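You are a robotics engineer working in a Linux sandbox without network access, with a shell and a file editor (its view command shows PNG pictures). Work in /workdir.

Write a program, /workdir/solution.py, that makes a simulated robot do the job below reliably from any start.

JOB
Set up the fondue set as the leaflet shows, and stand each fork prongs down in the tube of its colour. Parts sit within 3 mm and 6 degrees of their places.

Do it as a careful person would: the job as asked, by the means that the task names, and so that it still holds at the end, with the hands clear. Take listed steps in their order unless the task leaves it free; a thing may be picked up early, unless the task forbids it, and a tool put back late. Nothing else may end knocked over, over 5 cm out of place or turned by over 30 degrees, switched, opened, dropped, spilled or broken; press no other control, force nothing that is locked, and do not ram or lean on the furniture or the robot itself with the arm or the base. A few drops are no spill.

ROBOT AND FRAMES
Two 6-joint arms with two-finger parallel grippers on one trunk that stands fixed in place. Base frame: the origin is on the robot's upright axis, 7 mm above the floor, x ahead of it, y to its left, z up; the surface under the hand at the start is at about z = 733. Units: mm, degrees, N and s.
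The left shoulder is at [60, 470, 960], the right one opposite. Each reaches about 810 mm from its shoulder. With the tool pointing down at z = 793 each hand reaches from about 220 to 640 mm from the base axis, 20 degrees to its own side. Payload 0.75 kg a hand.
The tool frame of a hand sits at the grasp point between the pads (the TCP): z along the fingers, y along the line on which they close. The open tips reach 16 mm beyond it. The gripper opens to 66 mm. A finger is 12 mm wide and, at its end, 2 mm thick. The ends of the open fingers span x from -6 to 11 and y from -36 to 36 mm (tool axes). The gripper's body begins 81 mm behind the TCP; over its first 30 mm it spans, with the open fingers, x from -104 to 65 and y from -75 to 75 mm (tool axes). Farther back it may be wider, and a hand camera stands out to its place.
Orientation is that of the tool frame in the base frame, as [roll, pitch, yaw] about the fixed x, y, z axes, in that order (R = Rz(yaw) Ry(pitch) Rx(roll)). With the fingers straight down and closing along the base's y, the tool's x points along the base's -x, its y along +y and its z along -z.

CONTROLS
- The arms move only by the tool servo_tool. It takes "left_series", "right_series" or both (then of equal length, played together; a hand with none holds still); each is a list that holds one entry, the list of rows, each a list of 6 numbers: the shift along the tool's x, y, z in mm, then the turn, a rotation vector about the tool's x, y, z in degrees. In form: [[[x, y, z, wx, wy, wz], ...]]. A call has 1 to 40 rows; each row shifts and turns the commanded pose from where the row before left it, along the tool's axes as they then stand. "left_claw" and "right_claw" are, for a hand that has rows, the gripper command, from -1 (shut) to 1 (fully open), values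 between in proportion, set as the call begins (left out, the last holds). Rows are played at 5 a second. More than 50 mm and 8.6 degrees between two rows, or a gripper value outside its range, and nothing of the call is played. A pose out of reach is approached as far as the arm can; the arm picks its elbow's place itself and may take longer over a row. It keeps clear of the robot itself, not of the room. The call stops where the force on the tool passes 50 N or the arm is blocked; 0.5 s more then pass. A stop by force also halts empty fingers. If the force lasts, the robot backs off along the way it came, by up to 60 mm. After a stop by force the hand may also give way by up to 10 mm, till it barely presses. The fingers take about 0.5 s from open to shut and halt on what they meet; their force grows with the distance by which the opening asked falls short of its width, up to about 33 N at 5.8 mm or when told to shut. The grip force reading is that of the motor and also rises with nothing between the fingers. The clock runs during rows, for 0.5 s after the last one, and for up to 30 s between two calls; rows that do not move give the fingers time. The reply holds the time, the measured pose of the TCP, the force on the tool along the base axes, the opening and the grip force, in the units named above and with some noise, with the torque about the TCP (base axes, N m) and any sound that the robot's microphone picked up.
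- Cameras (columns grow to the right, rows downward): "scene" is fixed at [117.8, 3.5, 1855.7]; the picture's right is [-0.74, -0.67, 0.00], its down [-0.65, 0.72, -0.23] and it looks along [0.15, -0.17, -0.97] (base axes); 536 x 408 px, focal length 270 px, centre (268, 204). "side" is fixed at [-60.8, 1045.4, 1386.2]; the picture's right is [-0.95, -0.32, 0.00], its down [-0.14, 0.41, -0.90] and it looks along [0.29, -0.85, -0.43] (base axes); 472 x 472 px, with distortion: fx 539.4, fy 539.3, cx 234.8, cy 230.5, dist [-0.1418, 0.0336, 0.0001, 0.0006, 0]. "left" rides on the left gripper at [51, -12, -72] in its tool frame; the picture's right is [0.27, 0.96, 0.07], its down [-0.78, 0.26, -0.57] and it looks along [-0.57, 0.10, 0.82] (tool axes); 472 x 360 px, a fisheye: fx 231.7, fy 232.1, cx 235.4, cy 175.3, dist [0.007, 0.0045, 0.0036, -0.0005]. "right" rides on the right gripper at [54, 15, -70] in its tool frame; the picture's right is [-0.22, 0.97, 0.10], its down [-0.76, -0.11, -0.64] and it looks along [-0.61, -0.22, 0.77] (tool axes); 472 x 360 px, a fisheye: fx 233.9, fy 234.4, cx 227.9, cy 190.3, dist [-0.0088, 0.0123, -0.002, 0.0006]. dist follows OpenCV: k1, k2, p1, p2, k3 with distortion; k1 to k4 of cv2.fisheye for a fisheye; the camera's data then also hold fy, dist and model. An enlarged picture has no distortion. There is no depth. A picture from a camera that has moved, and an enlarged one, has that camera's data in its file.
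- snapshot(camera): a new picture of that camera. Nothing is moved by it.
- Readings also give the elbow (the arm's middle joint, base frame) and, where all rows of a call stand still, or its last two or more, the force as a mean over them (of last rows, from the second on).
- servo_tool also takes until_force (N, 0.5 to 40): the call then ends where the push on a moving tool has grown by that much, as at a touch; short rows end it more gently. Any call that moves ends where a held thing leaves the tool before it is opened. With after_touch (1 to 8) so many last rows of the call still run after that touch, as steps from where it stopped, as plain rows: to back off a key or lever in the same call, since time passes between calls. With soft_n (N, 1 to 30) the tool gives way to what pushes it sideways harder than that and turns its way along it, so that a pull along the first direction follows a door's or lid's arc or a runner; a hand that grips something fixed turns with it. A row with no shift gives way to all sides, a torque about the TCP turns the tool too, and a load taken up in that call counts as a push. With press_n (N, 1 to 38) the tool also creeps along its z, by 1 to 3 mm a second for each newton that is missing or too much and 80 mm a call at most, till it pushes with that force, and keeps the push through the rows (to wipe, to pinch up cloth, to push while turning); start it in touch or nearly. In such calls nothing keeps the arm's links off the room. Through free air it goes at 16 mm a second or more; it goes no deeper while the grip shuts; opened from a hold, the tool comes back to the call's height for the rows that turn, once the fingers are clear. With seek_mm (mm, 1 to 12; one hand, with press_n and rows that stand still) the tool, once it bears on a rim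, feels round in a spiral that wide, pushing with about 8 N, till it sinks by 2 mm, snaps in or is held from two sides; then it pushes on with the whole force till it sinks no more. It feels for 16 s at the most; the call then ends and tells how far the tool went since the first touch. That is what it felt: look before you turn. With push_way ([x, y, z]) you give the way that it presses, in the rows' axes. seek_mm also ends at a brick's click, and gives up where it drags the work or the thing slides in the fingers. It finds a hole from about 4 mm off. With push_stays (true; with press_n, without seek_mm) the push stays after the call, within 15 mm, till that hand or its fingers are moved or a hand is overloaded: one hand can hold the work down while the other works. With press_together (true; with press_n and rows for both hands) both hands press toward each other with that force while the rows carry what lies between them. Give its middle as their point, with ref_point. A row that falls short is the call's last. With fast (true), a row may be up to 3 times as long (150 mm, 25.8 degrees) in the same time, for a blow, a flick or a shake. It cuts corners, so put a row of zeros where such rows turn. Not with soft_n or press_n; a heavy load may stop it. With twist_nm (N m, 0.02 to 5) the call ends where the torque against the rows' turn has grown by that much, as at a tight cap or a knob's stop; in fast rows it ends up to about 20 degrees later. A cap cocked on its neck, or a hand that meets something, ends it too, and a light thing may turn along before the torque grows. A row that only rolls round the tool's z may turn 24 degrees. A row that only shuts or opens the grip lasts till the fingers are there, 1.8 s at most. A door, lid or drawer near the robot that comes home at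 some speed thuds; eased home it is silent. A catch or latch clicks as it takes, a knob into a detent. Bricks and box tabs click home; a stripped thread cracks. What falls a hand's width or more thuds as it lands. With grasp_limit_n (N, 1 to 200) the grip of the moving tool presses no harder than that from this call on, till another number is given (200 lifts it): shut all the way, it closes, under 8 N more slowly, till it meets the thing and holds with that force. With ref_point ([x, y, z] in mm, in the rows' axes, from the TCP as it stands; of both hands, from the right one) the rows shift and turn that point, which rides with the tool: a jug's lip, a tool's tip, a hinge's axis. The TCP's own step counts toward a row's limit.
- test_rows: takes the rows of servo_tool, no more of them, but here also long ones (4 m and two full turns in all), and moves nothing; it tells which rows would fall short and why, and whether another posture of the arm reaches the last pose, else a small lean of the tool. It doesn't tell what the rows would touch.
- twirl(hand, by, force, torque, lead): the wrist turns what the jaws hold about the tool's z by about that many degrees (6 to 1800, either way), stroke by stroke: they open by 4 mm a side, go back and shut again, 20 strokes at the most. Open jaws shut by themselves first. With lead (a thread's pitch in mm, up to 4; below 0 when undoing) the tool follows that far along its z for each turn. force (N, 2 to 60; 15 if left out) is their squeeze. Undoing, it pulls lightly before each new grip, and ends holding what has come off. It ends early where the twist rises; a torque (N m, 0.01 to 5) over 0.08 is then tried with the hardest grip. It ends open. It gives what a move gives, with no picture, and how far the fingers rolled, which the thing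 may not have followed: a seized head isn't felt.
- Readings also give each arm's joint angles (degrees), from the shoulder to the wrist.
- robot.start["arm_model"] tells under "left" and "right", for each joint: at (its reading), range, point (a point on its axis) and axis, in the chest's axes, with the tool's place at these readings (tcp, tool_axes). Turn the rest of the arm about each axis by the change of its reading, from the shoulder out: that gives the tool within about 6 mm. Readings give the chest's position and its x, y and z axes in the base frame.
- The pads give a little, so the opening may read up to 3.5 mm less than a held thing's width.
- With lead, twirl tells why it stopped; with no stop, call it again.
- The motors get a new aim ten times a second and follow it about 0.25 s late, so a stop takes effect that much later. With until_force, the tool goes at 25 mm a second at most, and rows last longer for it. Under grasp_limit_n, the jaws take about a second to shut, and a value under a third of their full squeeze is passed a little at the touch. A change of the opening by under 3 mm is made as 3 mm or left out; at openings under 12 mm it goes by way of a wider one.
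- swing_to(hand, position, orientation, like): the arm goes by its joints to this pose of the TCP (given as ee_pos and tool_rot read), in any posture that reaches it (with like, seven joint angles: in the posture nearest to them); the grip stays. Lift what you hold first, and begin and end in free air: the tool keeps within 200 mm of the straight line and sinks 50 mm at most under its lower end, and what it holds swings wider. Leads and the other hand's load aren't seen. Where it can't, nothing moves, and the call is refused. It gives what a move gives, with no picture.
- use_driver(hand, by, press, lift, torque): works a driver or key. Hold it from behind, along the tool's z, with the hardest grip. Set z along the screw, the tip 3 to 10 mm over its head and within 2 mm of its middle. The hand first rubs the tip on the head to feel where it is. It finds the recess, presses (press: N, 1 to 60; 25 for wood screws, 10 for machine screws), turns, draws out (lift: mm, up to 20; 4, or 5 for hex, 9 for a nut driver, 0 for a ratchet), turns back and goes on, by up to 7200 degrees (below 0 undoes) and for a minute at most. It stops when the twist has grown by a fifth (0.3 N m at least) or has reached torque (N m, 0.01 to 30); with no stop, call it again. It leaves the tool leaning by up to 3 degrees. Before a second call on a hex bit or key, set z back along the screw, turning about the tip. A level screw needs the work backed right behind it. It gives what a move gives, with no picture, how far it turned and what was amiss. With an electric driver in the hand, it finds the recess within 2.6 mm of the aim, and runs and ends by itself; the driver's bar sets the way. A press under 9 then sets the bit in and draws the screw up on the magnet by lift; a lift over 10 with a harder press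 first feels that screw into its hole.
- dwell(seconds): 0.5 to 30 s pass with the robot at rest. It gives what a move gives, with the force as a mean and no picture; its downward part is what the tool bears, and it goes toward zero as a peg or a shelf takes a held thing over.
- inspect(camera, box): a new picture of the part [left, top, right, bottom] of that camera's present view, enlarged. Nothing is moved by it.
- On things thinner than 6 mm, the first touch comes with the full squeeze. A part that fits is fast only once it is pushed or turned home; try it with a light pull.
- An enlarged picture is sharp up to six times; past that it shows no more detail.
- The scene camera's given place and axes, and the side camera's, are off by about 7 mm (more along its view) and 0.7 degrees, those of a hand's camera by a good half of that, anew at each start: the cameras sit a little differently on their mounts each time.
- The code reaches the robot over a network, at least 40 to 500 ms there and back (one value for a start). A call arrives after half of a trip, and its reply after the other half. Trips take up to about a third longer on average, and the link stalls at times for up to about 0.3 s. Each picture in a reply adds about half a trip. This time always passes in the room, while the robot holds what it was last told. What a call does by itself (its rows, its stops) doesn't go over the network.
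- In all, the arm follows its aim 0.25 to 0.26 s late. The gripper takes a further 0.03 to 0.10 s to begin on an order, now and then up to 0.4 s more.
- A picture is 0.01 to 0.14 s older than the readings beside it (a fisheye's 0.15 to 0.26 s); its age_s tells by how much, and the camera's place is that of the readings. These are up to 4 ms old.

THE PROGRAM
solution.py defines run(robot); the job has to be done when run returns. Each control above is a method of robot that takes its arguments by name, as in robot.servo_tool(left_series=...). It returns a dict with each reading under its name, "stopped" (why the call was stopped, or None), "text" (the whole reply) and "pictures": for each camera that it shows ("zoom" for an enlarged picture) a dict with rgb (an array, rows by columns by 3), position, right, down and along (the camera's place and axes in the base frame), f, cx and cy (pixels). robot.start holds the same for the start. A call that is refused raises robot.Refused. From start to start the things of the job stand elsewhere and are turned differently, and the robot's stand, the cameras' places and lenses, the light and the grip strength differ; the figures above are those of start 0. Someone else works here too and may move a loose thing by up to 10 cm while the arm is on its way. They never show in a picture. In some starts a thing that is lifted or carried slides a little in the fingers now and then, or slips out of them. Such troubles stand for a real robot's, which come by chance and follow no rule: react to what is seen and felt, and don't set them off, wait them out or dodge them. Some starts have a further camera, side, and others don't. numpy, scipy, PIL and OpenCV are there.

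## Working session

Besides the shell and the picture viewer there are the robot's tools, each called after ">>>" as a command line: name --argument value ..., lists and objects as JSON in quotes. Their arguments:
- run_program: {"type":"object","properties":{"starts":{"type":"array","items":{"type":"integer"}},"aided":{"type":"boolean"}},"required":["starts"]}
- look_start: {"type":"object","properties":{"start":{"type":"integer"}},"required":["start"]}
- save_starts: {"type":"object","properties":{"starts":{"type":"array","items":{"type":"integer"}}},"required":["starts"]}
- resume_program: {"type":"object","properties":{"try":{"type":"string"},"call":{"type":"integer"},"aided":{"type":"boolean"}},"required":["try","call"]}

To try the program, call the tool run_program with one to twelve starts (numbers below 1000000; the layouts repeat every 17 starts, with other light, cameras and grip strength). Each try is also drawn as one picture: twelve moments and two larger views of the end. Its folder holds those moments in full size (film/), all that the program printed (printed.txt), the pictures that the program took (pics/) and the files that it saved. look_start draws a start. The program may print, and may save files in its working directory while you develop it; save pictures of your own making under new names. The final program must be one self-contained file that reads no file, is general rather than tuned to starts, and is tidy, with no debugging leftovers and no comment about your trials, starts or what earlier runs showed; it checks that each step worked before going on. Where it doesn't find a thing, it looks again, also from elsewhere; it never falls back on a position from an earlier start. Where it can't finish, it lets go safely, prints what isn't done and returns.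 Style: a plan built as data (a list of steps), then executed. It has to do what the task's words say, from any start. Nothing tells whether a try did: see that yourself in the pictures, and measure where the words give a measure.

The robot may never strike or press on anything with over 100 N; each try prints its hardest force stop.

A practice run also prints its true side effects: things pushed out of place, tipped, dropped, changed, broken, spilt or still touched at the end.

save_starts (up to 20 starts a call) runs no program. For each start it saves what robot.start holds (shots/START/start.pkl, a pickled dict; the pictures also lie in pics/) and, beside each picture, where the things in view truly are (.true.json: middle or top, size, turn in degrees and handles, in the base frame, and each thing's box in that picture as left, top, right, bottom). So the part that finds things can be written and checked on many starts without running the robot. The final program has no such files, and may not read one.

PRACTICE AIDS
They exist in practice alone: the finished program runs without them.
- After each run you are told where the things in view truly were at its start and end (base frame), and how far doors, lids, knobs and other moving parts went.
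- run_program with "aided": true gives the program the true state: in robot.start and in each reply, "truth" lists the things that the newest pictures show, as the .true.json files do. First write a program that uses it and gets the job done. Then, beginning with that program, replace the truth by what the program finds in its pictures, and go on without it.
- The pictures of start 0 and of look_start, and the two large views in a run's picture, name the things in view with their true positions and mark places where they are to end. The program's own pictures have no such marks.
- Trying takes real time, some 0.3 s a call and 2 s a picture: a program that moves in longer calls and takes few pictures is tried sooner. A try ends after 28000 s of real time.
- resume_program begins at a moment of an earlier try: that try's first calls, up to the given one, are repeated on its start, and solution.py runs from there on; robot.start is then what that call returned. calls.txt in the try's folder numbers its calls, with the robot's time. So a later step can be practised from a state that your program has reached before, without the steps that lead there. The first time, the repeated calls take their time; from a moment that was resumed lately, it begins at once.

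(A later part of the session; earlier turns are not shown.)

```bash
cd /workdir && cat src/g_arm.py src/i_plan.py
```

```text
# ---------------------------------------------------------------------------
# The arms: kinematics, the shape of a hand, and moves that allow for soft joints
# ---------------------------------------------------------------------------

UPPER_ARM, UPPER_BEND, FOREARM, WRIST = 305.8, 11.27, 300.0, 199.7
JOINT_AXES = (2, 1, 1, 2, 1, 2)
JOINT_LIMITS = np.array([[-130, -65, 28, -160, 12, -166], [130, 66, 160, 160, 118, 166]])
JOINT_COMFORT = np.array([[-70, -35, 55, -70, 35, -115], [70, 52, 135, 70, 95, 115]])
STIFFNESS = np.array([80, 80, 80, 10, 10, 10]) * math.pi / 180      # N m per degree
TOLERANCES = np.array([0.5, 0.5, 0.8, 0.45, 0.45, 0.45])                # of a fine move, along and round the base axes


def chain(q):
    """The frames of the six joints and of the tool, from the shoulder."""
    links = (turn(2, q[0]), turn(1, q[1] + UPPER_BEND), shift(z=UPPER_ARM) @ turn(1, q[2] - UPPER_BEND),
             shift(z=FOREARM) @ turn(2, q[3]), turn(1, q[4]), turn(2, q[5]), shift(z=WRIST))
    return list(itertools.accumulate(links, np.matmul))


def solve(tools):
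    """Joint angles for tool poses given from the shoulder; out of reach, the elbow is straight."""
    wrist = tools[..., :3, 3] - WRIST * tools[..., :3, 2]
    heading, out = np.arctan2(wrist[..., 1], wrist[..., 0]), np.hypot(wrist[..., 0], wrist[..., 1])
    cosine = np.clip(((wrist ** 2).sum(-1) - UPPER_ARM ** 2 - FOREARM ** 2) / (2 * UPPER_ARM * FOREARM), -1, 1)
    elbow = np.arccos(cosine)
    lean = np.arctan2(out, wrist[..., 2]) - np.arctan2(FOREARM * np.sin(elbow), UPPER_ARM + FOREARM * cosine)
    ahead = np.stack([np.cos(heading), np.sin(heading), 0 * heading], -1)
    c, s = np.cos(lean + elbow)[..., None], np.sin(lean + elbow)[..., None]
    m = np.stack([c * ahead - s * UP, np.cross(UP, ahead), s * ahead + c * UP], -2) @ tools[..., :3, :3]
    q = [heading, lean, elbow, np.arctan2(m[..., 1, 2], m[..., 0, 2]), np.arccos(np.clip(m[..., 2, 2], -1, 1)),
         np.arctan2(m[..., 2, 1], -m[..., 2, 0])]
    return np.degrees(np.stack(q, -1)) + [0, -UPPER_BEND, UPPER_BEND, 0, 0, 0]


def strain(q, slack=0.0):
    """Zero in easy postures, 4 for each joint at its limit, and infinite beyond that and the slack."""
    over = np.maximum((q[..., None, :] - JOINT_COMFORT) / (JOINT_LIMITS - JOINT_COMFORT), 0).max(-2)
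    allowed = ((q >= JOINT_LIMITS[0] - slack) & (q <= JOINT_LIMITS[1] + slack)).all(-1)
    return np.where(allowed, 4 * (over ** 2).sum(-1), np.inf)


HAND_BODY = (Wedge((-76, -22, 35, -75, 75), (-101, -22, 35, -75, 75)),
             Wedge((-101, -36, 30, -30, 30), (-150, -32, 30, -30, 30)),
             Wedge((-81, -110, -36, -28, 28), (-140, -110, -36, -28, 28)),
             Wedge((-62, 35, 68, -30, 30), (-105, 35, 72, -30, 30)))
ARM_RADIUS = 45.0
HAND = Shape(*HAND_BODY, Round(HERE, -WRIST - 30, -150, ARM_RADIUS))
LINK = Shape(Round(HERE, -FOREARM - 40, 0, ARM_RADIUS))
MOUNT = Shape(Block((-300, -640, 700), (180, 640, 831)), *[Round(shift(60, y), 831, 1000, 80) for y in (-470, 470)])


def finger_wedges(opening, tip, root, edges=()):
    """The two fingers between a section at their tip and one further back."""
    return [Wedge(*[(z, x0, x1, sign * (opening / 2 + y0), sign * (opening / 2 + y1))
                    for z, x0, x1, y0, y1 in (tip, root)], edges) for sign in (-1, 1)]


def seen_fingers(opening):
    """The fingers' ends as the camera on the same hand sees their edges."""
    return Shape(*finger_wedges(opening, (14.94, -1.24, 8.81, -0.16, 1.48), (-30, -18, 17.5, 4.54, 21.6),
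                                ((0, 4), (1, 5), (2, 6), (0, 1))))


@functools.lru_cache(None)
def whole_fingers(opening):
    middle = (-30, -18, 21, 3.5, 21.6)
    return Shape(*finger_wedges(opening, (FINGER_TIP, -2.7, 8.7, 0, 1.8), middle),
                 *finger_wedges(opening, middle, (-76, -25, 30, 4, 25)))


@functools.lru_cache(None)
def hand_points(opening):
    """Points on a hand, each with the room that it should be given."""
    solids = whole_fingers(opening).solids
    points = np.vstack([solid.surface(7 if solid in solids[:2] else 17) for solid in solids + HAND_BODY])
    return points, np.clip(0.15 * (FINGER_TIP - 8 - points[:, 2]), 0, 6)


class Trouble(Exception):
    """A step didn't go as planned."""


class Friction:
    """For each joint, a filter of the middle and the half width of its lag, beyond what the model gives."""

    def __init__(self):
        self.mean, self.covariance = np.zeros((6, 2)), np.tile(np.diag([0.15, 0.1]) ** 2, (6, 1, 1))

    def loosen(self, middle, width):
        self.covariance[:, 0, 0] += np.square(middle)
        self.covariance[:, 1, 1] += np.square(width)

    def lag(self, slack):
        return self.mean[:, 0] + slack * self.mean[:, 1]

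    def spill(self, slack):
        return self.covariance[:, 0] + slack[:, None] * self.covariance[:, 1]

    def variance(self, slack):
        return (self.spill(slack) * np.c_[np.ones(6), slack]).sum(1)

    def learn(self, slack, miss, noise):
        spill = self.spill(slack)
        gain = spill * ((np.abs(slack) > 0.9) / (self.variance(slack) + noise ** 2))[:, None]
        self.mean += gain * miss[:, None]
        self.covariance -= gain[:, :, None] * spill[:, None]


class Arm:
    """One arm. As a frame, it is the tool's pose by the joint readings and their believed offsets."""

    def __init__(self, robot, belief, side):
        self.robot, self.belief, self.side = robot, belief, side
        self.sign = 1 if side == "left" else -1
        self.shoulder = shift(60, 470 * self.sign, 960)
        self.base = Frame(belief, None, self.shoulder, loose((8, 8, 2.5, 0.15, 0.15, 0.15)))
        self.offsets = belief.allot(6)
        belief.fade(self.offsets, np.diag([1.2, 0.5, 0.5, 3, 3, 3.5]) ** 2)
        self.wobble = loose((0.25, 0.25, 0.25, 0.08, 0.08, 0.08))
        self.hand = Frame(belief, self, HERE, self.wobble)
        self.joints, self.opening, self.claw, self.held, self.mass = np.zeros(6), WIDEST, WIDEST, None, 0.0
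        self.note(robot.start)
        self.lens = robot.start["pictures"][side]
        mount = inverse(self.shoulder @ chain(self.joints)[-1]) @ camera_pose(self.lens)
        self.camera = Frame(belief, self.hand, mount, loose((3, 3, 5, 0.5, 0.5, 0.5)))
        self.command, self.slack, self.friction = self.joints.copy(), np.zeros(6), Friction()
        self.parked = False
        self.haste = 1.0            # the share of its full speed at which it travels
        self.source = None          # the frame in which, and the pose at which, it took up what it holds
        self.ceiling = -np.inf      # the height from which the hand came straight down to where it is

    def note(self, reply):
        """Takes the readings out of a reply."""
        rotation = Rotation.from_euler("xyz", reply[self.side + "_tool_rot"], degrees=True).as_matrix()
        self.note_tool(pose(reply[self.side + "_ee_pos"], rotation))
        self.opening = reply[self.side + "_opening"]

    def note_tool(self, tool):
        joints = solve(inverse(self.shoulder) @ tool)
        self.belief.fade(self.hand.index, self.wobble, math.exp(-norm(joints - self.joints) / 20))
        self.joints = joints

    def frames(self):
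        return self.base.pose @ np.array(chain(self.joints + self.belief.mean[self.offsets]))

    @property
    def pose(self):
        return self.frames()[-1]

    @property
    def empty(self):
        """Whether the fingers have shut on nothing."""
        return self.opening < 1.2

    def slopes(self):
        slopes = self.base.slopes()
        slopes[:, self.offsets] = np.transpose([adjoint(f)[:, 3 + k] for f, k in zip(self.frames(), JOINT_AXES)])
        return slopes

    def joints_for(self, tools):
        """The readings at which the hand truly has these poses."""
        return solve(inverse(self.base.pose) @ tools @ inverse(self.hand.local)) - self.belief.mean[self.offsets]

    def tool_at(self, joints):
        return self.base.pose @ chain(joints + self.belief.mean[self.offsets])[-1] @ self.hand.local

    def links_at(self, tools):
        """Points along the middle of the forearm and the wrist, for these poses of the hand."""
        heading, lean = np.radians(self.joints_for(tools)[..., :2] + [0, UPPER_BEND]).T
        elbows = self.shoulder[:3, 3] + UPPER_ARM * np.c_[np.sin(lean) * np.cos(heading),
                                                          np.sin(lean) * np.sin(heading), np.cos(lean)]
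        wrists = tools[:, :3, 3] - WRIST * tools[:, :3, 2]
        return np.concatenate([np.linspace(elbows, wrists, 10, axis=1), (wrists + 35 * tools[:, :3, 2])[:, None]], 1)

    def body(self):
        """The fingers, the hand and the forearm, as shapes with their poses."""
        return [(whole_fingers(round(self.opening)), self.hand.pose), (HAND, self.hand.pose), (LINK, self.frames()[3])]

    def fisheye(self, points):
        """The pixels of the hand's camera at which points of the base frame show."""
        seen = apply(inverse(self.camera.pose), points)
        angle = np.arctan2(np.hypot(seen[:, 0], seen[:, 1]), seen[:, 2])
        return unit(seen[:, :2]) * angle[:, None] * self.lens["f"] + [self.lens["cx"], self.lens["cy"]]

    def faces(self, points):
        """Which points, given in the tool's frame, lie in the field of the hand's camera."""
        pixels, size = self.fisheye(apply(self.hand.pose, points)), self.lens["rgb"].shape[1::-1]
        return ((pixels > 50) & (pixels < np.subtract(size, 50))).all(1)

    def lag(self, q, slack):
        """How far the command stands ahead of joints that are pushed forward (slack 1), back (-1) or not at all."""
        frames = chain(q)
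        weight = 0.0081 * math.hypot(*frames[2][:2, 3]) + 0.0108 * math.hypot(*frames[4][:2, 3]) + 0.15
        lag = [0, -0.15 - 0.19 * weight, -0.33, 0, 0, 0] + slack * [0.16, 0.5 + 0.072 * weight, 0.45, 0.1, 0.08, 0.12]
        if self.held and self.mass:
            middle = apply(frames[-1] @ self.held.local, self.held.shape.middle)
            levers = [np.cross(middle - f[:3, 3], UP) @ f[:3, k] for f, k in zip(frames, JOINT_AXES)]
            lag += self.mass * 0.00981 * np.array(levers) / STIFFNESS
        return lag + self.friction.lag(slack)

    def load(self, mass):
        """Tells the arm what it bears from now on."""
        before, self.mass = self.lag(self.joints, self.slack), mass
        change = self.lag(self.joints, self.slack) - before
        self.friction.loosen(0.4 * change, 0.1 * change)

    def swing(self, tool):
        """Goes by the joints to a pose as the readings give it."""
        q = solve(inverse(self.shoulder) @ tool)
        like = np.insert(q * [-self.sign, 1, 1, -self.sign, 1, -self.sign], 2, 0)
        angles = Rotation.from_matrix(tool[:3, :3]).as_euler("xyz", degrees=True)
        reply = self.robot.swing_to(hand=self.side, position=tool[:3, 3].tolist(), orientation=angles.tolist(),
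                                    like=like.tolist())
        self.command, self.slack, self.friction = q, np.sign(q - self.joints), Friction()
        self.note(reply)

    def play(self, commands, **options):
        """Sends joint commands as rows; a long step between two of them is split."""
        tools = [chain(self.command)[-1]]
        for before, after in zip([self.command, *commands], commands):
            distance, angle = gap(tools[-1], chain(after)[-1])
            count = int(max(distance / 45, angle / 7.5)) + 1
            tools += [chain(q)[-1] for q in np.linspace(before, after, count + 1)[1:]]
        rows = [unstep(inverse(a) @ b).tolist() for a, b in zip(tools, tools[1:])]
        options[self.side + "_claw"] = 2 * self.claw / WIDEST - 1
        for first in range(0, len(rows), 40):
            reply = self.robot.servo_tool(**{self.side + "_series": [rows[first:first + 40]]}, **options)
            self.note(reply)
            if reply["stopped"]:
                self.command, self.slack = self.joints + self.lag(self.joints, np.zeros(6)), np.zeros(6)
                self.friction.loosen(0.5, 0)
                self.haste = 0.7
                raise Trouble(f"the {self.side} arm was stopped ({reply['stopped']})")
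        self.command = commands[-1]
        if self.held and self.empty:
            raise Trouble(f"the {self.held.name} has left the {self.side} hand")

    def follow(self, path, free=True):
        """Moves through joint readings, one for each row; in free air, this teaches the joints' friction."""
        slacks = np.clip(np.diff([self.joints, *path], axis=0) / 0.02, -1, 1)
        commands = [q + self.lag(q, slack) for q, slack in zip(path, slacks)]
        if np.abs(slacks[0] - self.slack)[:3].max() > 0.6:
            commands.insert(0, self.joints + self.lag(self.joints, 0.8 * slacks[0]))
        far = 1 - math.exp(-norm(path[-1] - self.joints) / 30)
        self.friction.loosen(0.04 + 0.1 * far, 0.01 + 0.03 * far)
        self.parked = False
        self.play(commands)
        self.slack = slacks[-1]
        if free:
            self.friction.learn(self.slack, self.command - self.joints - self.lag(self.joints, self.slack),
                                0.12 + 0.15 * far)

    def straight(self, tool, pace=12.0):
        """Moves the hand straight to a pose, by about so many millimetres a row."""
        start = self.hand.pose
        distance, angle = gap(start, tool)
        shares = eased(int(max(distance / pace, angle / 3)) + 1)
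        path = self.joints_for(np.array([blend(start, tool, share) for share in shares]))
        if np.isinf(strain(path, 7)).any():
            raise Trouble(f"the {self.side} arm can't go straight there")
        self.follow(path)

    def creep(self, tool, point, free=True):
        """A short move that brings a point of the hand to its place. A large joint stays where it is
        if the wrist can make up for it, since it never stops just where it should."""
        wanted, spot = self.joints_for(tool) - self.joints, apply(self.hand.pose, point)
        effects = np.transpose([np.r_[np.radians(np.cross(f[:3, k], spot - f[:3, 3])), f[:3, k]]
                                for f, k in zip(self.frames(), JOINT_AXES)]) / TOLERANCES[:, None]
        options = []
        for moving in itertools.product((False, True), repeat=3):
            used, change = np.array([*moving, True, True, True]), np.zeros(6)
            change[used] = np.linalg.lstsq(effects[:, used], effects @ wanted, rcond=None)[0]
            scatter = used * np.sqrt(self.friction.variance(np.sign(change)) + 0.08 ** 2)
            options.append((norm(effects @ (change - wanted)) ** 2 + norm(effects * scatter) ** 2, moving, change))
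        change = min(options, key=lambda option: option[:2])[2]
        self.follow(self.joints + eased(int(gap(self.hand.pose, tool)[0] / 3) + 1)[:, None] * change, free)

    def offset(self, tool, point):
        """How far a point of the hand is from where it would be at this pose."""
        return apply(self.hand.pose, point) - apply(tool, point)
< truncated lines 283-291 >
...ay * (way > 10))) @ tool, point, free)

    def sink(self, tool, point, floor=0.0):
        """Goes down to a height over a pose, or until it bears lightly on something; returns the height."""
        height, stalls, stride = self.offset(tool, point)[2], 0, 4.5
        while height > floor + 0.9 and stalls < 2:
            aim = max(height - stride, floor) - 2.5 * stalls
            self.creep(shift(z=aim) @ tool, point, free=False)
            before, height = height, self.offset(tool, point)[2]
            if before - height < 0.3 * (before - aim):
                stalls += 1
            else:
                stalls, stride = 0, min(stride + 1.5, 10)
        return height

    def grip(self, opening, rows=3, **options):
        self.claw = float(np.clip(opening, 0, WIDEST))
        self.play([self.command] * rows, **options)


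def eased(count):
    """Shares of a way, one for each row, that begin and end gently."""
    if count < 3:
        return np.arange(1, count + 1) / count
    speeds = np.minimum(np.minimum(np.arange(count + 2), np.arange(count + 2)[::-1]) + 0.6, 2.6)
    return np.cumsum(speeds) / speeds.sum()


# ---------------------------------------------------------------------------
# Planning: grasps, places to set a thing down, routes and viewpoints
# ---------------------------------------------------------------------------

AMPLE = 45.0        # more room than this doesn't count
HOVER = 45.0        # how high over a grasp the hand comes and goes
RELEASE = 12.0      # how far the fingers open to let go


def room(obstacles, points, radii=0.0):
    """For each row of points, the least room between them and the obstacles (shapes with their poses)."""
    spots, radii = points.reshape(-1, 3), np.broadcast_to(radii, points.shape[:-1]).ravel()
    least, columns = np.full(len(spots), AMPLE), np.ascontiguousarray(spots.T)
    for shape, place in obstacles:
        corners, near = apply(place, shape.corners), np.ones(len(spots), bool)
        for values, low, high in zip(columns, corners.min(0) - AMPLE, corners.max(0) + AMPLE):
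            near &= (values + radii > low) & (values - radii < high)
        if near.any():
            least[near] = np.minimum(least[near], shape.distance(apply(inverse(place), spots[near])) - radii[near])
    return least.reshape(points.shape[:-1]).min(-1)


def crowding(spare):
    return 2.5 * (1 - np.minimum(spare / 14, 1)) ** 2


def carried(poses, points):
    """The points as they lie for each of the poses."""
    return points @ poses[:, :3, :3].transpose(0, 2, 1) + poses[:, None, :3, 3]


@dataclass
class Move:
    """One pick and place. The thing is gripped as if it were turned by spin, which leaves it as it was."""
    cost: float
    arm: Arm
    grasp: Grasp
    spin: np.ndarray
    spot: np.ndarray        # where it is set down for another grasp, if it can't go to its place at once


class Planner:
    def __init__(self, world):
        self.world = world
        self.ground = None

    def mark_ground(self):
        """Notes the outline round the things as they first lie: within it there is surely table."""
        points = np.vstack([apply(inverse(self.world.table.pose) @ thing.pose, thing.kind.points)
                            for thing in self.world.others() if thing is not self.world.leaflet])
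        self.ground = cv2.convexHull(points[:, :2].astype(np.float32))

    def obstacles(self, arm, apart=None):
        found = [(thing.shape, thing.pose) for thing in self.world.others(apart)]
        return found + [part for other in self.world.arms if other is not arm for part in other.body()]

    def clearance(self, arm, tools, opening, apart=None, load=None):
        """The room that the arm, with a load at its pose in the hand, has to things and to the table."""
        points, radii = hand_points(round(opening))
        if load:
            points = np.vstack([points, apply(load.local, load.kind.points)])
            radii = np.pad(radii, (0, len(load.kind.points)))
        points, obstacles = carried(tools, points), self.obstacles(arm, apart)
        around = np.minimum(room(obstacles + [(MOUNT, HERE)], points, radii),
                            room(obstacles, arm.links_at(tools), ARM_RADIUS))
        return around, (points[..., 2] - radii).min(1) - self.world.table.pose[2, 3]

    @staticmethod
    def effort(arm, tools, rise, slack=0.0):
        """The strain at poses of the tool and at a height over them; fingers that don't close level add to it."""
        low, high = arm.joints_for(tools), arm.joints_for(shift(z=rise) @ tools)
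        return np.maximum(strain(low, slack), strain(high, slack + 2)) + 15 * tools[..., 2, 1] ** 2

    def grasp_costs(self, arm, thing, place, costs, rise=HOVER):
        """Adds to the cost of each grasp its least cost at a place; also gives the spins with that cost."""
        kind = thing.kind
        tools = place @ kind.turns[:, None] @ kind.grips
        costs = costs + self.effort(arm, tools, rise)
        costs[costs > np.sort(costs, 0)[min(11, len(costs) - 1)]] = np.inf
        openings = np.array([grasp.opening for grasp in kind.grasps])
        for opening in np.unique(openings):
            chosen = np.isfinite(costs) & (openings == opening)
            if chosen.any():
                around, over = self.clearance(arm, tools[chosen], opening, thing)
                around = np.minimum(around, self.clearance(arm, shift(z=rise) @ tools[chosen], opening, thing)[0] - 5)
                points, radii = hand_points(round(opening))
                own = room([(kind.shape, place)], carried(tools[chosen], points), radii)
                costs[chosen] += np.where((around > 0.2) & (over > -1) & (own > 1), crowding(around), np.inf)
        return costs.min(0), kind.turns[costs.argmin(0)]

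    def move_for(self, thing, target, rise, shunned=()):
        """The best way to bring a thing to its target, or else to a place from which that can be done."""
        kind, picks, puts, moves = thing.kind, {}, {}, []
        own = np.array([grasp.cost + 1.5 * sum(grasp is other for other in shunned) for grasp in kind.grasps])
        feet = np.array([inverse(grasp.at)[:3, 3] for grasp in kind.grasps])
        for arm in self.world.arms:
            blind = 25.0 * kind.slender * ~arm.faces(feet)
            picks[arm] = self.grasp_costs(arm, thing, thing.pose, own)
            puts[arm] = self.grasp_costs(arm, thing, target, blind, rise)[0]
            moves.append(self.cheapest(arm, kind, picks[arm][0] + puts[arm], picks[arm][1]))
        if min(move.cost for move in moves) > 6:
            starts, ends = {arm: picks[arm][0] for arm in picks}, {arm: puts[arm] + own for arm in puts}
            for spot in self.spots(thing, starts, ends):
                onward = 4 + min(self.grasp_costs(arm, thing, spot, ends[arm])[0].min() for arm in ends)
                moves += [self.cheapest(arm, kind, self.grasp_costs(arm, thing, spot, costs + onward)[0], spins, spot)
                          for arm, (costs, spins) in picks.items()]
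        best = min(moves, key=lambda move: move.cost)
        if np.isinf(best.cost):
            raise Trouble(f"there is no way to grip the {thing.name} and to put it in its place")
        return best

    @staticmethod
    def cheapest(arm, kind, costs, spins, spot=None):
        k = np.argmin(costs)
        return Move(costs[k], arm, kind.grasps[k], spins[k], spot)

    def free_places(self, thing):
        """Poses in which a thing can be set down on the table, and a cost for how tight each one is."""
        kind, rest = thing.kind, thing.kind.rests[0]
        period, middle = kind.period if tilt_of(rest) < 45 else 360, apply(rest, kind.shape.middle)
        corners, inset = self.ground[:, 0], 0.6 * np.ptp(apply(rest, kind.points)[:, :2], axis=0).min() / 2 + 8
        places = np.array([self.world.table.pose @ flat(x, y, 0, yaw) @ shift(*-middle[:2]) @ rest
                           for x, y in itertools.product(*map(np.arange, corners.min(0), corners.max(0), (25, 25)))
                           if cv2.pointPolygonTest(self.ground, (float(x), float(y)), True) > inset
                           for yaw in np.arange(0, period or 1, 20)])
        outline = carried(places, thin_out(kind.points, 15))
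        space = room([(other.shape, other.pose) for other in self.world.others(thing)] + [(MOUNT, HERE)], outline)
        inward = unit(np.diff(corners, axis=0, append=corners[:1])[:, ::-1] * [-1, 1])
        inside = (outline[..., :2] @ inward.T - (corners * inward).sum(1)).min((1, 2))
        keep = (space > 14) & (inside > -0.5 * inset)
        return places[keep], 2 * (1 - space[keep] / AMPLE) ** 2

    def spots(self, thing, *moves, count=8):
        """Free places that promise easy moves, each move given as the costs of the grasps for each arm."""
        kind, (places, bounds) = thing.kind, self.free_places(thing)
        grips = kind.turns[:, None] @ kind.grips
        lying = kind.rests[0] @ grips
        spins, grasps = np.nonzero((lying[..., 2, 2] < -0.3) & (np.abs(lying[..., 2, 1]) < 0.1))
        for move in moves:
            least = np.full(len(places), np.inf)
            for arm, costs in move.items():
                usable = np.isin(grasps, np.argsort(costs)[:min(16, np.isfinite(costs).sum())])
                for spin, grasp in zip(spins[usable], grasps[usable]):
                    least = np.minimum(least, costs[grasp] + self.effort(arm, places @ grips[spin, grasp], HOVER))
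            bounds += least
        chosen = []
        for k in np.argsort(bounds)[:np.isfinite(bounds).sum()]:
            if len(chosen) < count and all(sum(gap(places[k], other)) > 45 for other in chosen):
                chosen.append(places[k])
        return chosen

    def place_for(self, arm, places, rise, costs=0.0):
        """The place, among these, to which the hand best brings what it holds."""
        tools = places @ inverse(arm.held.local)
        costs = costs + self.effort(arm, tools, rise, 4)
        best = np.argsort(costs)[:min(80, np.isfinite(costs).sum())]
        if len(best):
            around, over = self.clearance(arm, tools[best], min(arm.opening + RELEASE, WIDEST), arm.held)
            costs = np.where((around > -3) & (over > -6), costs[best] + crowding(around), np.inf)
            if np.isfinite(costs.min()):
                return places[best[costs.argmin()]]
        raise Trouble(f"the {arm.held.name} can't be put down the way it is held")

    @staticmethod
    def ways(arm, goal, shares):
        """Rows of poses from the hand to the goal: by the joints, or for a level load turning about the upright."""
        start = arm.hand.pose
        path = arm.joints + shares[:, None] * (arm.joints_for(goal) - arm.joints)
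        found = [np.array([arm.tool_at(q) for q in path])]
        if arm.held and arm.held.kind.level:
            x, y, z = (np.array([start[:3, 3], goal[:3, 3]]) - arm.shoulder[:3, 3]).T
            first, last = np.c_[np.hypot(x, y), np.degrees(np.arctan2(y, x)), z]
            twist = yaw_of(goal @ inverse(start))
            for angle in (twist - math.copysign(360, twist), twist):
                found.insert(0, np.array([
                    pose((arm.shoulder @ polar(*(first + share * (last - first))))[:3, 3],
                         (turn(2, share * angle) @ blend(start, turn(2, -twist) @ goal, share))[:3, :3])
                    for share in shares]))
        return found

    def doubt(self, arm):
        """By how many millimetres the hand may be off against the things."""
        return math.sqrt(np.trace(self.world.belief.doubt(arm.hand, self.world.slab)[:3, :3]))

    def route(self, arm, goal):
        """Joint readings, one for each row, that lead the hand and its load to the goal with room to spare."""
        steps, wanted, tried = np.linspace(0, 1, 31), min(20 + 1.5 * self.doubt(arm), AMPLE - 1), []
        for way in self.ways(arm, goal, steps ** 2 * (3 - 2 * steps)):
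            outward = unit((way[:, :3, 3] - arm.shoulder[:3, 3]) * [1, 1, 0])
            for rise, draw in sorted(itertools.product((0, 25, 55, 95, 150, 220), (0, 60, 140)), key=sum):
                tools = way.copy()
                tools[:, :3, 3] += np.sin(np.pi * steps)[:, None] * (rise * UP - draw * outward)
                path = arm.joints_for(tools)
                if np.isinf(strain(path[1:], 6)).any() or np.abs(np.diff(path, axis=0)).max() > 30:
                    continue
                spare = np.minimum(*self.clearance(arm, tools, max(arm.opening, arm.claw), arm.held, arm.held))
                away = np.linalg.norm(tools[:, None, :3, 3] - tools[[0, -1], :3, 3], axis=2)
                need = np.minimum((spare[[0, -1]] - 1.5 + 0.25 * away).min(1), wanted)
                if (spare >= need).all():
                    return self.paced(arm, tools, path)
                tried.append(((spare - np.minimum(need, 6)).min(), len(tried), tools, path))
        if not tried or max(tried)[0] < 0:
            raise Trouble(f"the {arm.side} arm finds no free way")
        return self.paced(arm, *max(tried)[2:])

    @staticmethod
    def paced(arm, tools, path):
        pace = arm.haste * (26 if arm.held else 36)
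        gaps = np.array([gap(a, b) for a, b in zip(tools, tools[1:])])
        efforts = np.max([gaps[:, 0], 5.5 * gaps[:, 1], 4.5 * np.abs(np.diff(path, axis=0)).max(1)], 0) / pace
        marks = np.r_[0, np.cumsum(efforts + 1e-6)]
        return np.transpose([np.interp(eased(int(marks[-1]) + 1) * marks[-1], marks, q) for q in path.T])

    def viewpoints(self, arm, points, distances, seen_from=(), apart=None):
        """Poses of the hand, the best first, from which its camera sees the points, unlike those it has had."""
        aim = shift(*points.mean(0))
        tools = np.array([aim @ turn(2, heading) @ turn(1, 180 - lean) @ turn(2, roll) @ shift(20, 0, -distance)
                          for lean in (10, 25, 40, 55, 68) for heading in range(0, 360, 20)
                          for roll in range(-120, 121, 40) for distance in distances])
        joints = arm.joints_for(tools)
        costs = strain(joints) + np.abs(joints - arm.joints).max(1) / 150
        costs += np.linalg.norm(tools[:, :3, 3] - aim[:3, 3], axis=1) / 150
        for other in seen_from:
            costs += 4 * np.exp(-np.linalg.norm((joints - other) * [1, 1, 1, 1, 1.5, 0.6], axis=1) / 50)
        best = np.argsort(costs)[:min(150, np.isfinite(costs).sum())]
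        if not len(best):
            return []
        spare = np.minimum(*self.clearance(arm, shift(z=-1.5 * self.doubt(arm)) @ tools[best], arm.claw))
        best, obstacles = best[spare > 30][:60], self.obstacles(arm, apart)
        for k in best:
            eye = (tools[k] @ arm.camera.local)[:3, 3]
            hidden = [shape.hides(apply(inverse(at), points), apply(inverse(at), eye)) for shape, at in obstacles]
            costs[k] += 8 * np.any(hidden, 0).mean()
        return tools[best[np.argsort(costs[best])]]
```

```bash
cd /workdir && cat src/j_work.py src/k_main.py
```

```text
# ---------------------------------------------------------------------------
# Skills: calibrating, finding, picking, placing and recovering
# ---------------------------------------------------------------------------

# Where a part is offered in turn until it goes in: along and across the hand, in units of the step's play.
OFFERS = ((0, 0), (0, 0), (1, 0), (-1, 0), (0, 1), (0, -1), (2, 0), (-2, 0))
# The parts of the table at which a hand's camera looks for a thing that doesn't show from above.
LOOKOUTS = ((420, -200), (420, 150), (400, -480), (400, 400), (620, -300), (620, 100))


@dataclass(eq=False)
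class Step:
    """One part and its place on the slab."""
    text: str
    parts: list             # any loose one of these serves
    place: np.ndarray
    depth: float            # how far the part sinks into, or over, what takes it
    stage: int = 0          # the steps of one stage may come in any order
    guides: tuple = ()      # the steps whose parts take this one
    after: tuple = ()       # other steps that have to be done first
    play: float = 1.0       # by how many millimetres an offer is moved after one that failed
    allowed: tuple = (3.0, 6.0)     # how far the part may end from its place, and how far turned
    part: Thing = None      # the part that is in the place
    tries: int = 0
    done: bool = False

    def error(self):
        """How far the part is from its place, as a share of what is allowed."""
        off, kind = inverse(self.place) @ self.part.local, self.part.kind
        yaw = wrap(yaw_of(off), kind.period) if kind.period and not kind.slender else 0.0
        return max(norm(off[:3, 3]) / self.allowed[0], math.hypot(tilt_of(off), yaw) / self.allowed[1])


class Worker:
    def __init__(self, robot):
        self.robot, self.world = robot, World(robot)
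        self.planner = Planner(self.world)
        self.shunned = []       # the grasps that were tried since a step last went well

    # Getting about

    @staticmethod
    def parking(arm):
        return flat(230, 680 * arm.sign, 1080, 50 * arm.sign) @ turn(1, 180)

    def travel(self, arm, tool):
        """Takes a hand to a pose while the other one is out of the way."""
        for other in self.world.arms:
            if other is not arm:
                self.park(other)
        path, arm.ceiling = self.planner.route(arm, tool), -np.inf
        arm.follow(path)
        arm.ceiling = tool[2, 3]

    def park(self, arm):
        if not arm.parked:
            arm.ceiling = -np.inf
            arm.follow(self.planner.route(arm, self.parking(arm)))
            arm.parked = True

    def reset(self, arm):
        """Parks a hand that is high above the table in a way that makes its command known again."""
        arm.swing(self.parking(arm))
        arm.parked = True

    def go_to_see(self, arm, points, distances, seen_from=(), apart=None):
        views = self.planner.viewpoints(arm, points, distances, seen_from, apart)
        if len(views):
            self.travel(arm, views[0])
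        return len(views) > 0

    # Finding things

    def prepare(self):
        """Finds the things and calibrates the arms; returns the tube of each colour."""
        world = self.world
        for arm in world.arms:
            self.reset(arm)
        shot = world.survey()
        self.locate([world.slab])
        for arm in world.arms:
            self.calibrate(arm)
        self.planner.mark_ground()
        return world.tube_colours(shot)

    def calibrate(self, arm):
        """Learns how the camera sits from the fingers, and the errors of the joints from views of the slab."""
        world, seen_from = self.world, []
        for _ in range(3):
            points = apply(world.slab.pose, SLAB.points)
            if not self.go_to_see(arm, points[::20], (170, 230, 300), seen_from, world.slab):
                break
            if not seen_from:
                self.find_mount(arm)
                arm.grip(WIDEST)
            seen_from.append(arm.joints)
            if not world.look(arm, points, [(world.slab, None)], 1)[world.slab].good:
                raise Trouble("the slab isn't where it was")

    def find_mount(self, arm):
        """Fits the fingers at three openings, and takes the fit that agrees best with the other two."""
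        world, found = self.world, []
        for opening in (30, 42, 54):
            arm.grip(opening, 5)
            ends = [(x, y * (opening / 2 + 6), z) for x, z in ((-8, 0), (10, FINGER_TIP + 12)) for y in (-1, 1)]
            shot = world.shots(arm, apply(arm.hand.pose, ends), 1)[0]
            sighting = Sighting(shot.image, seen_fingers(arm.opening))
            found.append((shot, sighting.fit(shot.back @ arm.hand.pose, world.belief.doubt(arm.hand, arm.camera), 16)))
        shot, fit = min(found, key=lambda entry: sum(gap(entry[1].at, other.at)[0] for _, other in found))
        if not fit.good:
            raise Trouble(f"the {arm.side} camera doesn't show the fingers")
        world.absorb(shot, arm.hand, fit)

    def locate(self, parts):
        """One of these that is loose and whose place is known; if there is none, the hands' cameras search."""
        world, parts = self.world, [part for part in parts if not part.seated]
        for x, y in LOOKOUTS:
            if any(part.located for part in parts):
                break
            arm = next(arm for arm in world.arms if arm.sign * y > 0)
            area = apply(world.table.pose, [(x + dx, y + dy, 0) for dx in (-60, 60) for dy in (-60, 60)])
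            if self.go_to_see(arm, area, (260, 330)):
                world.search(world.top_shot_by(arm), parts)
        found = [part for part in parts if part.located]
        if not found:
            raise Trouble(f"the {parts[0].name} is nowhere to be seen")
        return found[0]

    @staticmethod
    def near(thing, point, reach=110):
        points = apply(thing.pose, thing.kind.points)
        return points[np.linalg.norm(points - point, axis=1) < reach]

    # Picking

    def pick(self, thing, move):
        world, arm, grasp = self.world, move.arm, move.grasp

        def tool():
            return thing.pose @ move.spin @ grasp.at

        arm.claw = grasp.opening
        self.travel(arm, shift(z=HOVER) @ tool())
        for height in (HOVER, 13):
            if height < HOVER:
                arm.hover(tool(), TIPS, height, 1.5)
            watched = [world.block, thing] if thing.parent is world.block else [thing]
            fits = world.look(arm, self.near(thing, tool()[:3, 3]), [(each, world.nudge(each)) for each in watched])
            if not fits[thing].good:
                thing.missed.append(thing.middle)
                raise Trouble(f"the {thing.name} isn't where it was")
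        arm.hover(tool(), TIPS, 4, 1.2)
        if arm.sink(tool(), TIPS) > 2.5:
            raise Trouble(f"the fingers don't get down to the {thing.name}")
        arm.grip(0)
        if arm.empty or not -4.5 < arm.opening - grasp.width < 3:
            arm.grip(grasp.opening)
            thing.missed.append(thing.middle)
            raise Trouble(f"the fingers didn't close on the {thing.name}")
        self.take(arm, thing, move)
        arm.straight(shift(z=HOVER) @ arm.hand.pose, 8)
        self.look_in_hand(arm)

    def take(self, arm, thing, move):
        """From now on the thing rides in the hand. The pads have centred it, and may have turned a thin wall."""
        local, spin = inverse(arm.hand.pose) @ thing.pose @ move.spin, adjoint(inverse(move.spin))
        doubt = spin @ self.world.belief.doubt(thing, arm.hand) @ spin.T
        doubt += loose((0.4, 0.6, 0.4, 1, 0.5, 1 if move.grasp.width > 6 else 3.5), move.grasp.at @ shift(z=10))
        local[1, 3] -= (local @ move.grasp.at)[1, 3]
        arm.held, arm.source = thing, (thing.parent, thing.pose)
        thing.put(arm.hand, local, doubt)
        thing.seated, thing.missed = False, []
        arm.load(thing.kind.mass)

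    @staticmethod
    def slide(arm):
        """The covariance of a slide in the fingers."""
        return loose((3, 0.4, 3, 3, 5, 1.5), inverse(arm.held.local) @ shift(z=10))

    def look_in_hand(self, arm):
        thing = arm.held
        for size in (1, 2.5):
            points = self.near(thing, arm.hand.pose[:3, 3], 80 + 30 * size)
            if self.world.look(arm, points, [(thing, size ** 2 * self.slide(arm))])[thing].good:
                return
        raise Trouble(f"the {thing.name} doesn't sit in the hand as it should")

    # Placing

    def set_down(self, arm, places, costs=0.0):
        """Sets the held thing down at the best of these places on the table."""
        thing, place = arm.held, self.planner.place_for(arm, places, 25, costs)
        self.travel(arm, shift(z=25) @ place @ inverse(thing.local))
        self.world.look(arm, self.near(thing, arm.hand.pose[:3, 3], 190), [(thing, self.slide(arm))])
        tool = place @ inverse(thing.local)
        arm.hover(tool, TIPS, 4, 3)
        if arm.sink(tool, TIPS, -1) > 10:
            raise Trouble(f"the {thing.name} doesn't get down to the table")
        self.let_go(arm, place, self.world.table)
        self.world.look(arm, self.near(thing, arm.hand.pose[:3, 3], 190), [(thing, self.world.nudge(thing))])

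    def target_of(self, step):
        """The step's place, shifted toward the parts that take it."""
        shifts = [(guide.part.local - guide.place)[:2, 3] for guide in step.guides]
        return self.world.slab.pose @ shift(*np.mean([(0, 0), *shifts], 0)) @ step.place

    def look_at_place(self, arm, step, height):
        """Measures the held part against what takes it."""
        world, thing = self.world, arm.held
        takers = [world.slab] + [guide.part for guide in step.guides]
        things = [(taker, world.nudge(taker, 2, 1)) for taker in takers] + [(thing, self.slide(arm))]
        below = max(height - step.depth + 10, 0) * UP
        points = self.near(thing, arm.hand.pose[:3, 3], 190)
        fits = world.look(arm, np.vstack([points, points - below]), things)
        if not any(fits[taker].good for taker in takers) and not fits[world.slab].hidden:
            raise Trouble("the slab isn't where it was")
        if not fits[thing].good:
            self.look_in_hand(arm)
        if thing.kind.slender:
            points = self.near(thing, thing.pose[:3, 3], 50)
            world.look(arm, np.vstack([points, points - below]), [(world.slab, None), (thing, None)], 1)

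    def insert(self, arm, step):
        """Brings the held part down into its place and lets go."""
        thing, rise, target = arm.held, step.depth + 25, self.target_of(step)
        spin = inverse(target) @ self.planner.place_for(arm, target @ thing.kind.turns, rise)

        def aim(along=0, across=0):
            tool = self.target_of(step) @ spin @ inverse(thing.local)
            aside = step.play * (across * tool[:3, 1] + along * np.cross(tool[:3, 1], UP))
            return shift(*aside[:2]) @ tool, thing.local[:3, 3]

        self.travel(arm, shift(z=rise) @ aim()[0])
        self.look_at_place(arm, step, rise)
        for offer in OFFERS:
            self.planner.place_for(arm, (self.target_of(step) @ spin)[None], rise)
            arm.hover(*aim(), step.depth + 7, 1.5)
            self.look_at_place(arm, step, step.depth + 7)
            arm.hover(*aim(*offer), step.depth + 2.5, 0.7)
            if arm.sink(*aim(*offer), 2) < 4:
                break
        else:
            raise Trouble(f"the {thing.name} doesn't go into its place")
        arm.hover(*aim(*offer), 0.6, 0.8 * step.play, 5, free=False)
        self.let_go(arm, self.target_of(step) @ spin, self.world.slab)

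    def let_go(self, arm, target, onto):
        """Opens the fingers and lifts the hand clear."""
        thing = arm.held
        arm.load(0.0)
        turned = turn(2, yaw_of(thing.pose @ inverse(target))) @ target
        place = pose([*thing.pose[:2, 3], target[2, 3]], turned[:3, :3])
        arm.held = None
        thing.put(onto, inverse(onto.pose) @ place, loose((0, 0, 0.3, 0.3, 0.3, 0), upright_at(place, (0, 0, 0))))
        thing.loosen(self.world.nudge(thing, 1, 1.5))
        arm.grip(min(arm.opening + RELEASE, WIDEST))
        top = apply(place, thing.kind.points)[:, 2].max()
        arm.straight(shift(z=max(HOVER, top + 20 - apply(arm.hand.pose, TIPS)[2])) @ arm.hand.pose, 10)

    def look_at_seated(self, arm, thing):
        """Measures a part that was put in its place, from other sides if it doesn't show."""
        world, seen_from = self.world, []
        if thing.kind.slender:
            thing.loosen(loose((1, 1, 0.5, 3, 3, 10), shift(z=25)))
        settling = loose((3, 3, 3, 3, 3, 3 if thing.kind.period else 0))
        while True:
            points = self.near(thing, thing.middle)
            if world.look(arm, points, [(world.slab, None), (thing, settling)])[thing].good:
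                return
            seen_from.append(arm.joints)
            if len(seen_from) > 2 or not self.go_to_see(arm, points[::5], (110, 160), seen_from, thing):
                thing.lose()
                raise Trouble(f"the {thing.name} didn't stay in its place")

    def bed(self, thing, place):
        """A part that seems to be about as low as its place, or lower, rests on what takes it."""
        if thing.local[2, 3] - place[2, 3] < 1.2:
            at = shift(z=place[2, 3] - thing.local[2, 3]) @ thing.local
            self.world.belief.absorb(thing, self.world.slab, at, np.diag([0, 0, 10, 0, 0, 0]))

    def install(self, step):
        """Carries out one step, by way of the table if no single grasp serves."""
        self.locate([self.world.slab])
        thing = step.part or self.locate(step.parts)
        for _ in range(3):
            move = self.planner.move_for(thing, self.target_of(step), step.depth + 25, self.shunned)
            self.shunned.append(move.grasp)
            self.pick(thing, move)
            if move.spot is None:
                self.insert(move.arm, step)
                self.look_at_seated(move.arm, thing)
                self.bed(thing, step.place)
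                thing.seated, step.part, self.shunned = True, thing, []
                return
            self.set_down(move.arm, move.spot @ thing.kind.turns)
            self.shunned.pop()
            self.park(move.arm)
        raise Trouble(f"the {thing.name} doesn't come within reach of its place")

    # Recovering

    def look_over(self):
        for arm in self.world.arms:
            self.park(arm)
        self.world.survey()

    @staticmethod
    def back_off(arm):
        """Lifts a hand to the height from which it came down, and notes if it has lost its load."""
        if arm.held and arm.empty:
            arm.load(0.0)
            arm.held.lose()
            arm.held = None
        rise, arm.ceiling = arm.ceiling - arm.hand.pose[2, 3], -np.inf
        if rise > 5:
            arm.straight(shift(z=rise) @ arm.hand.pose, 10)

    def put_back(self, arm):
        """Sets the held thing down where it was taken, or on free table near there."""
        thing, (support, source) = arm.held, arm.source
        places, costs = self.planner.free_places(thing)
        costs += np.linalg.norm(carried(places, thing.shape.middle[None])[:, 0] - apply(source, thing.shape.middle),
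                                axis=1) / 150
        if support is self.world.table:
            places, costs = np.concatenate([places, [source]]), np.append(costs, 0)
        turns = thing.kind.turns
        self.set_down(arm, (places[:, None] @ turns).reshape(-1, 4, 4), np.repeat(costs, len(turns)))

    def recover(self):
        """After a trouble: both hands empty and parked."""
        for arm in self.world.arms:
            if not arm.parked:
                self.back_off(arm)
                if arm.held:
                    self.put_back(arm)
                self.park(arm)
                self.reset(arm)

    def retreat(self):
        """The last resort: a hand lowers what it holds until it bears on something, lets go, rises and swings away."""
        for arm in self.world.arms:
            start, table = arm.hand.pose, self.world.table.pose[2, 3]
            if arm.held:
                lowest = apply(arm.held.pose, arm.held.kind.points)[:, 2].min()
                arm.held.lose()
                arm.held = None
                arm.sink(shift(z=table - lowest) @ start, TIPS)
                arm.grip(arm.opening + RELEASE)
            if not arm.parked:
                tools = np.array([shift(z=rise) @ start for rise in np.arange(0, max(table + 300 - start[2, 3], 1), 20)])
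                arm.straight(tools[np.isfinite(strain(arm.joints_for(tools), 7)).cumprod().sum() - 1])
                self.reset(arm)


# ---------------------------------------------------------------------------
# The plan, and carrying it out
# ---------------------------------------------------------------------------

TRIES = 6


def make_plan(world, tubes):
    """The steps of the leaflet. Sockets and tubes are filled from the far side to the near one."""
    def farness(place):
        return -norm((world.slab.pose @ place)[:2, 3] - world.arms[0].shoulder[:2, 3])

    seat = SEAT @ FLOOR
    cup = Step("set the burner cup in its seat", [world.cup], seat @ turn(2, -15), 6, 1)
    tin = Step("put the fuel tin in the cup", [world.tin], seat @ shift(z=4), 18, 2, (cup,))
    cover = Step("put the cover on the burner", [world.cover], seat @ flat(0, 0, 22, 15), 10, 3, (cup, tin))
    legs = [Step("stand a leg in its socket", world.legs, socket @ FLOOR, 23, 4)
            for socket in sorted(SOCKETS, key=farness)]
    ring = Step("set the iron ring on the legs", [world.ring], seat @ shift(z=80), 9, 5, tuple(legs), (cover,))
    pot = Step("set the caquelon on the ring", [world.pot], seat @ shift(z=85), 4, 6, (ring,))
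    forks = [Step(f"stand the {fork.name} in its tube", [fork], tubes[fork.colour] @ FLOOR, 70, 7,
                  play=3.0, allowed=(10.0, 14.0))
             for fork in sorted(world.forks, key=lambda fork: farness(tubes[fork.colour]))]
    return [cup, tin, cover, *legs, ring, pot, *forks]


def attempt(worker, action, *arguments):
    """The result of an action, or None after a trouble, from which the worker then recovers."""
    troubles = (Trouble, worker.robot.Refused, np.linalg.LinAlgError)
    try:
        return action(*arguments)
    except troubles as trouble:
        print(f"Trouble: {trouble}.")
    for remedy in (worker.recover, worker.recover, worker.recover, worker.retreat):
        with contextlib.suppress(*troubles):
            remedy()
            break
    return None


def judge(plan):
    """A step is done if its part is in its place. One that is only just within its limits
    is done anew while tries are left and nothing rests on it."""
    for step in plan:
        if step.part and not step.part.seated:
            step.part = None
        covered = any(later.part and step in later.guides + later.after for later in plan)
        step.done = bool(step.part) and (covered or step.tries == TRIES
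                                         or step.error() < min(0.6 + 0.1 * step.tries, 1.0))


def next_step(plan):
    ready = [step for step in plan
             if not step.done and step.tries < TRIES and all(other.done for other in step.guides + step.after)]
    return min(ready, key=lambda step: (step.stage, step.tries // 2), default=None)


def run(robot):
    worker = Worker(robot)
    tubes = next(filter(None, (attempt(worker, worker.prepare) for _ in range(TRIES))), None)
    if not tubes:
        print("Not done: everything, since the slab wasn't found.")
        return
    plan = make_plan(worker.world, tubes)
    while step := next_step(plan):
        step.tries += 1
        attempt(worker, worker.install, step)
        attempt(worker, worker.look_over)
        judge(plan)
    undone = [step.text for step in plan if not step.part or step.error() > 1]
    print("Not done: " + "; ".join(undone) + "." if undone else "The fondue set is set up.")
```

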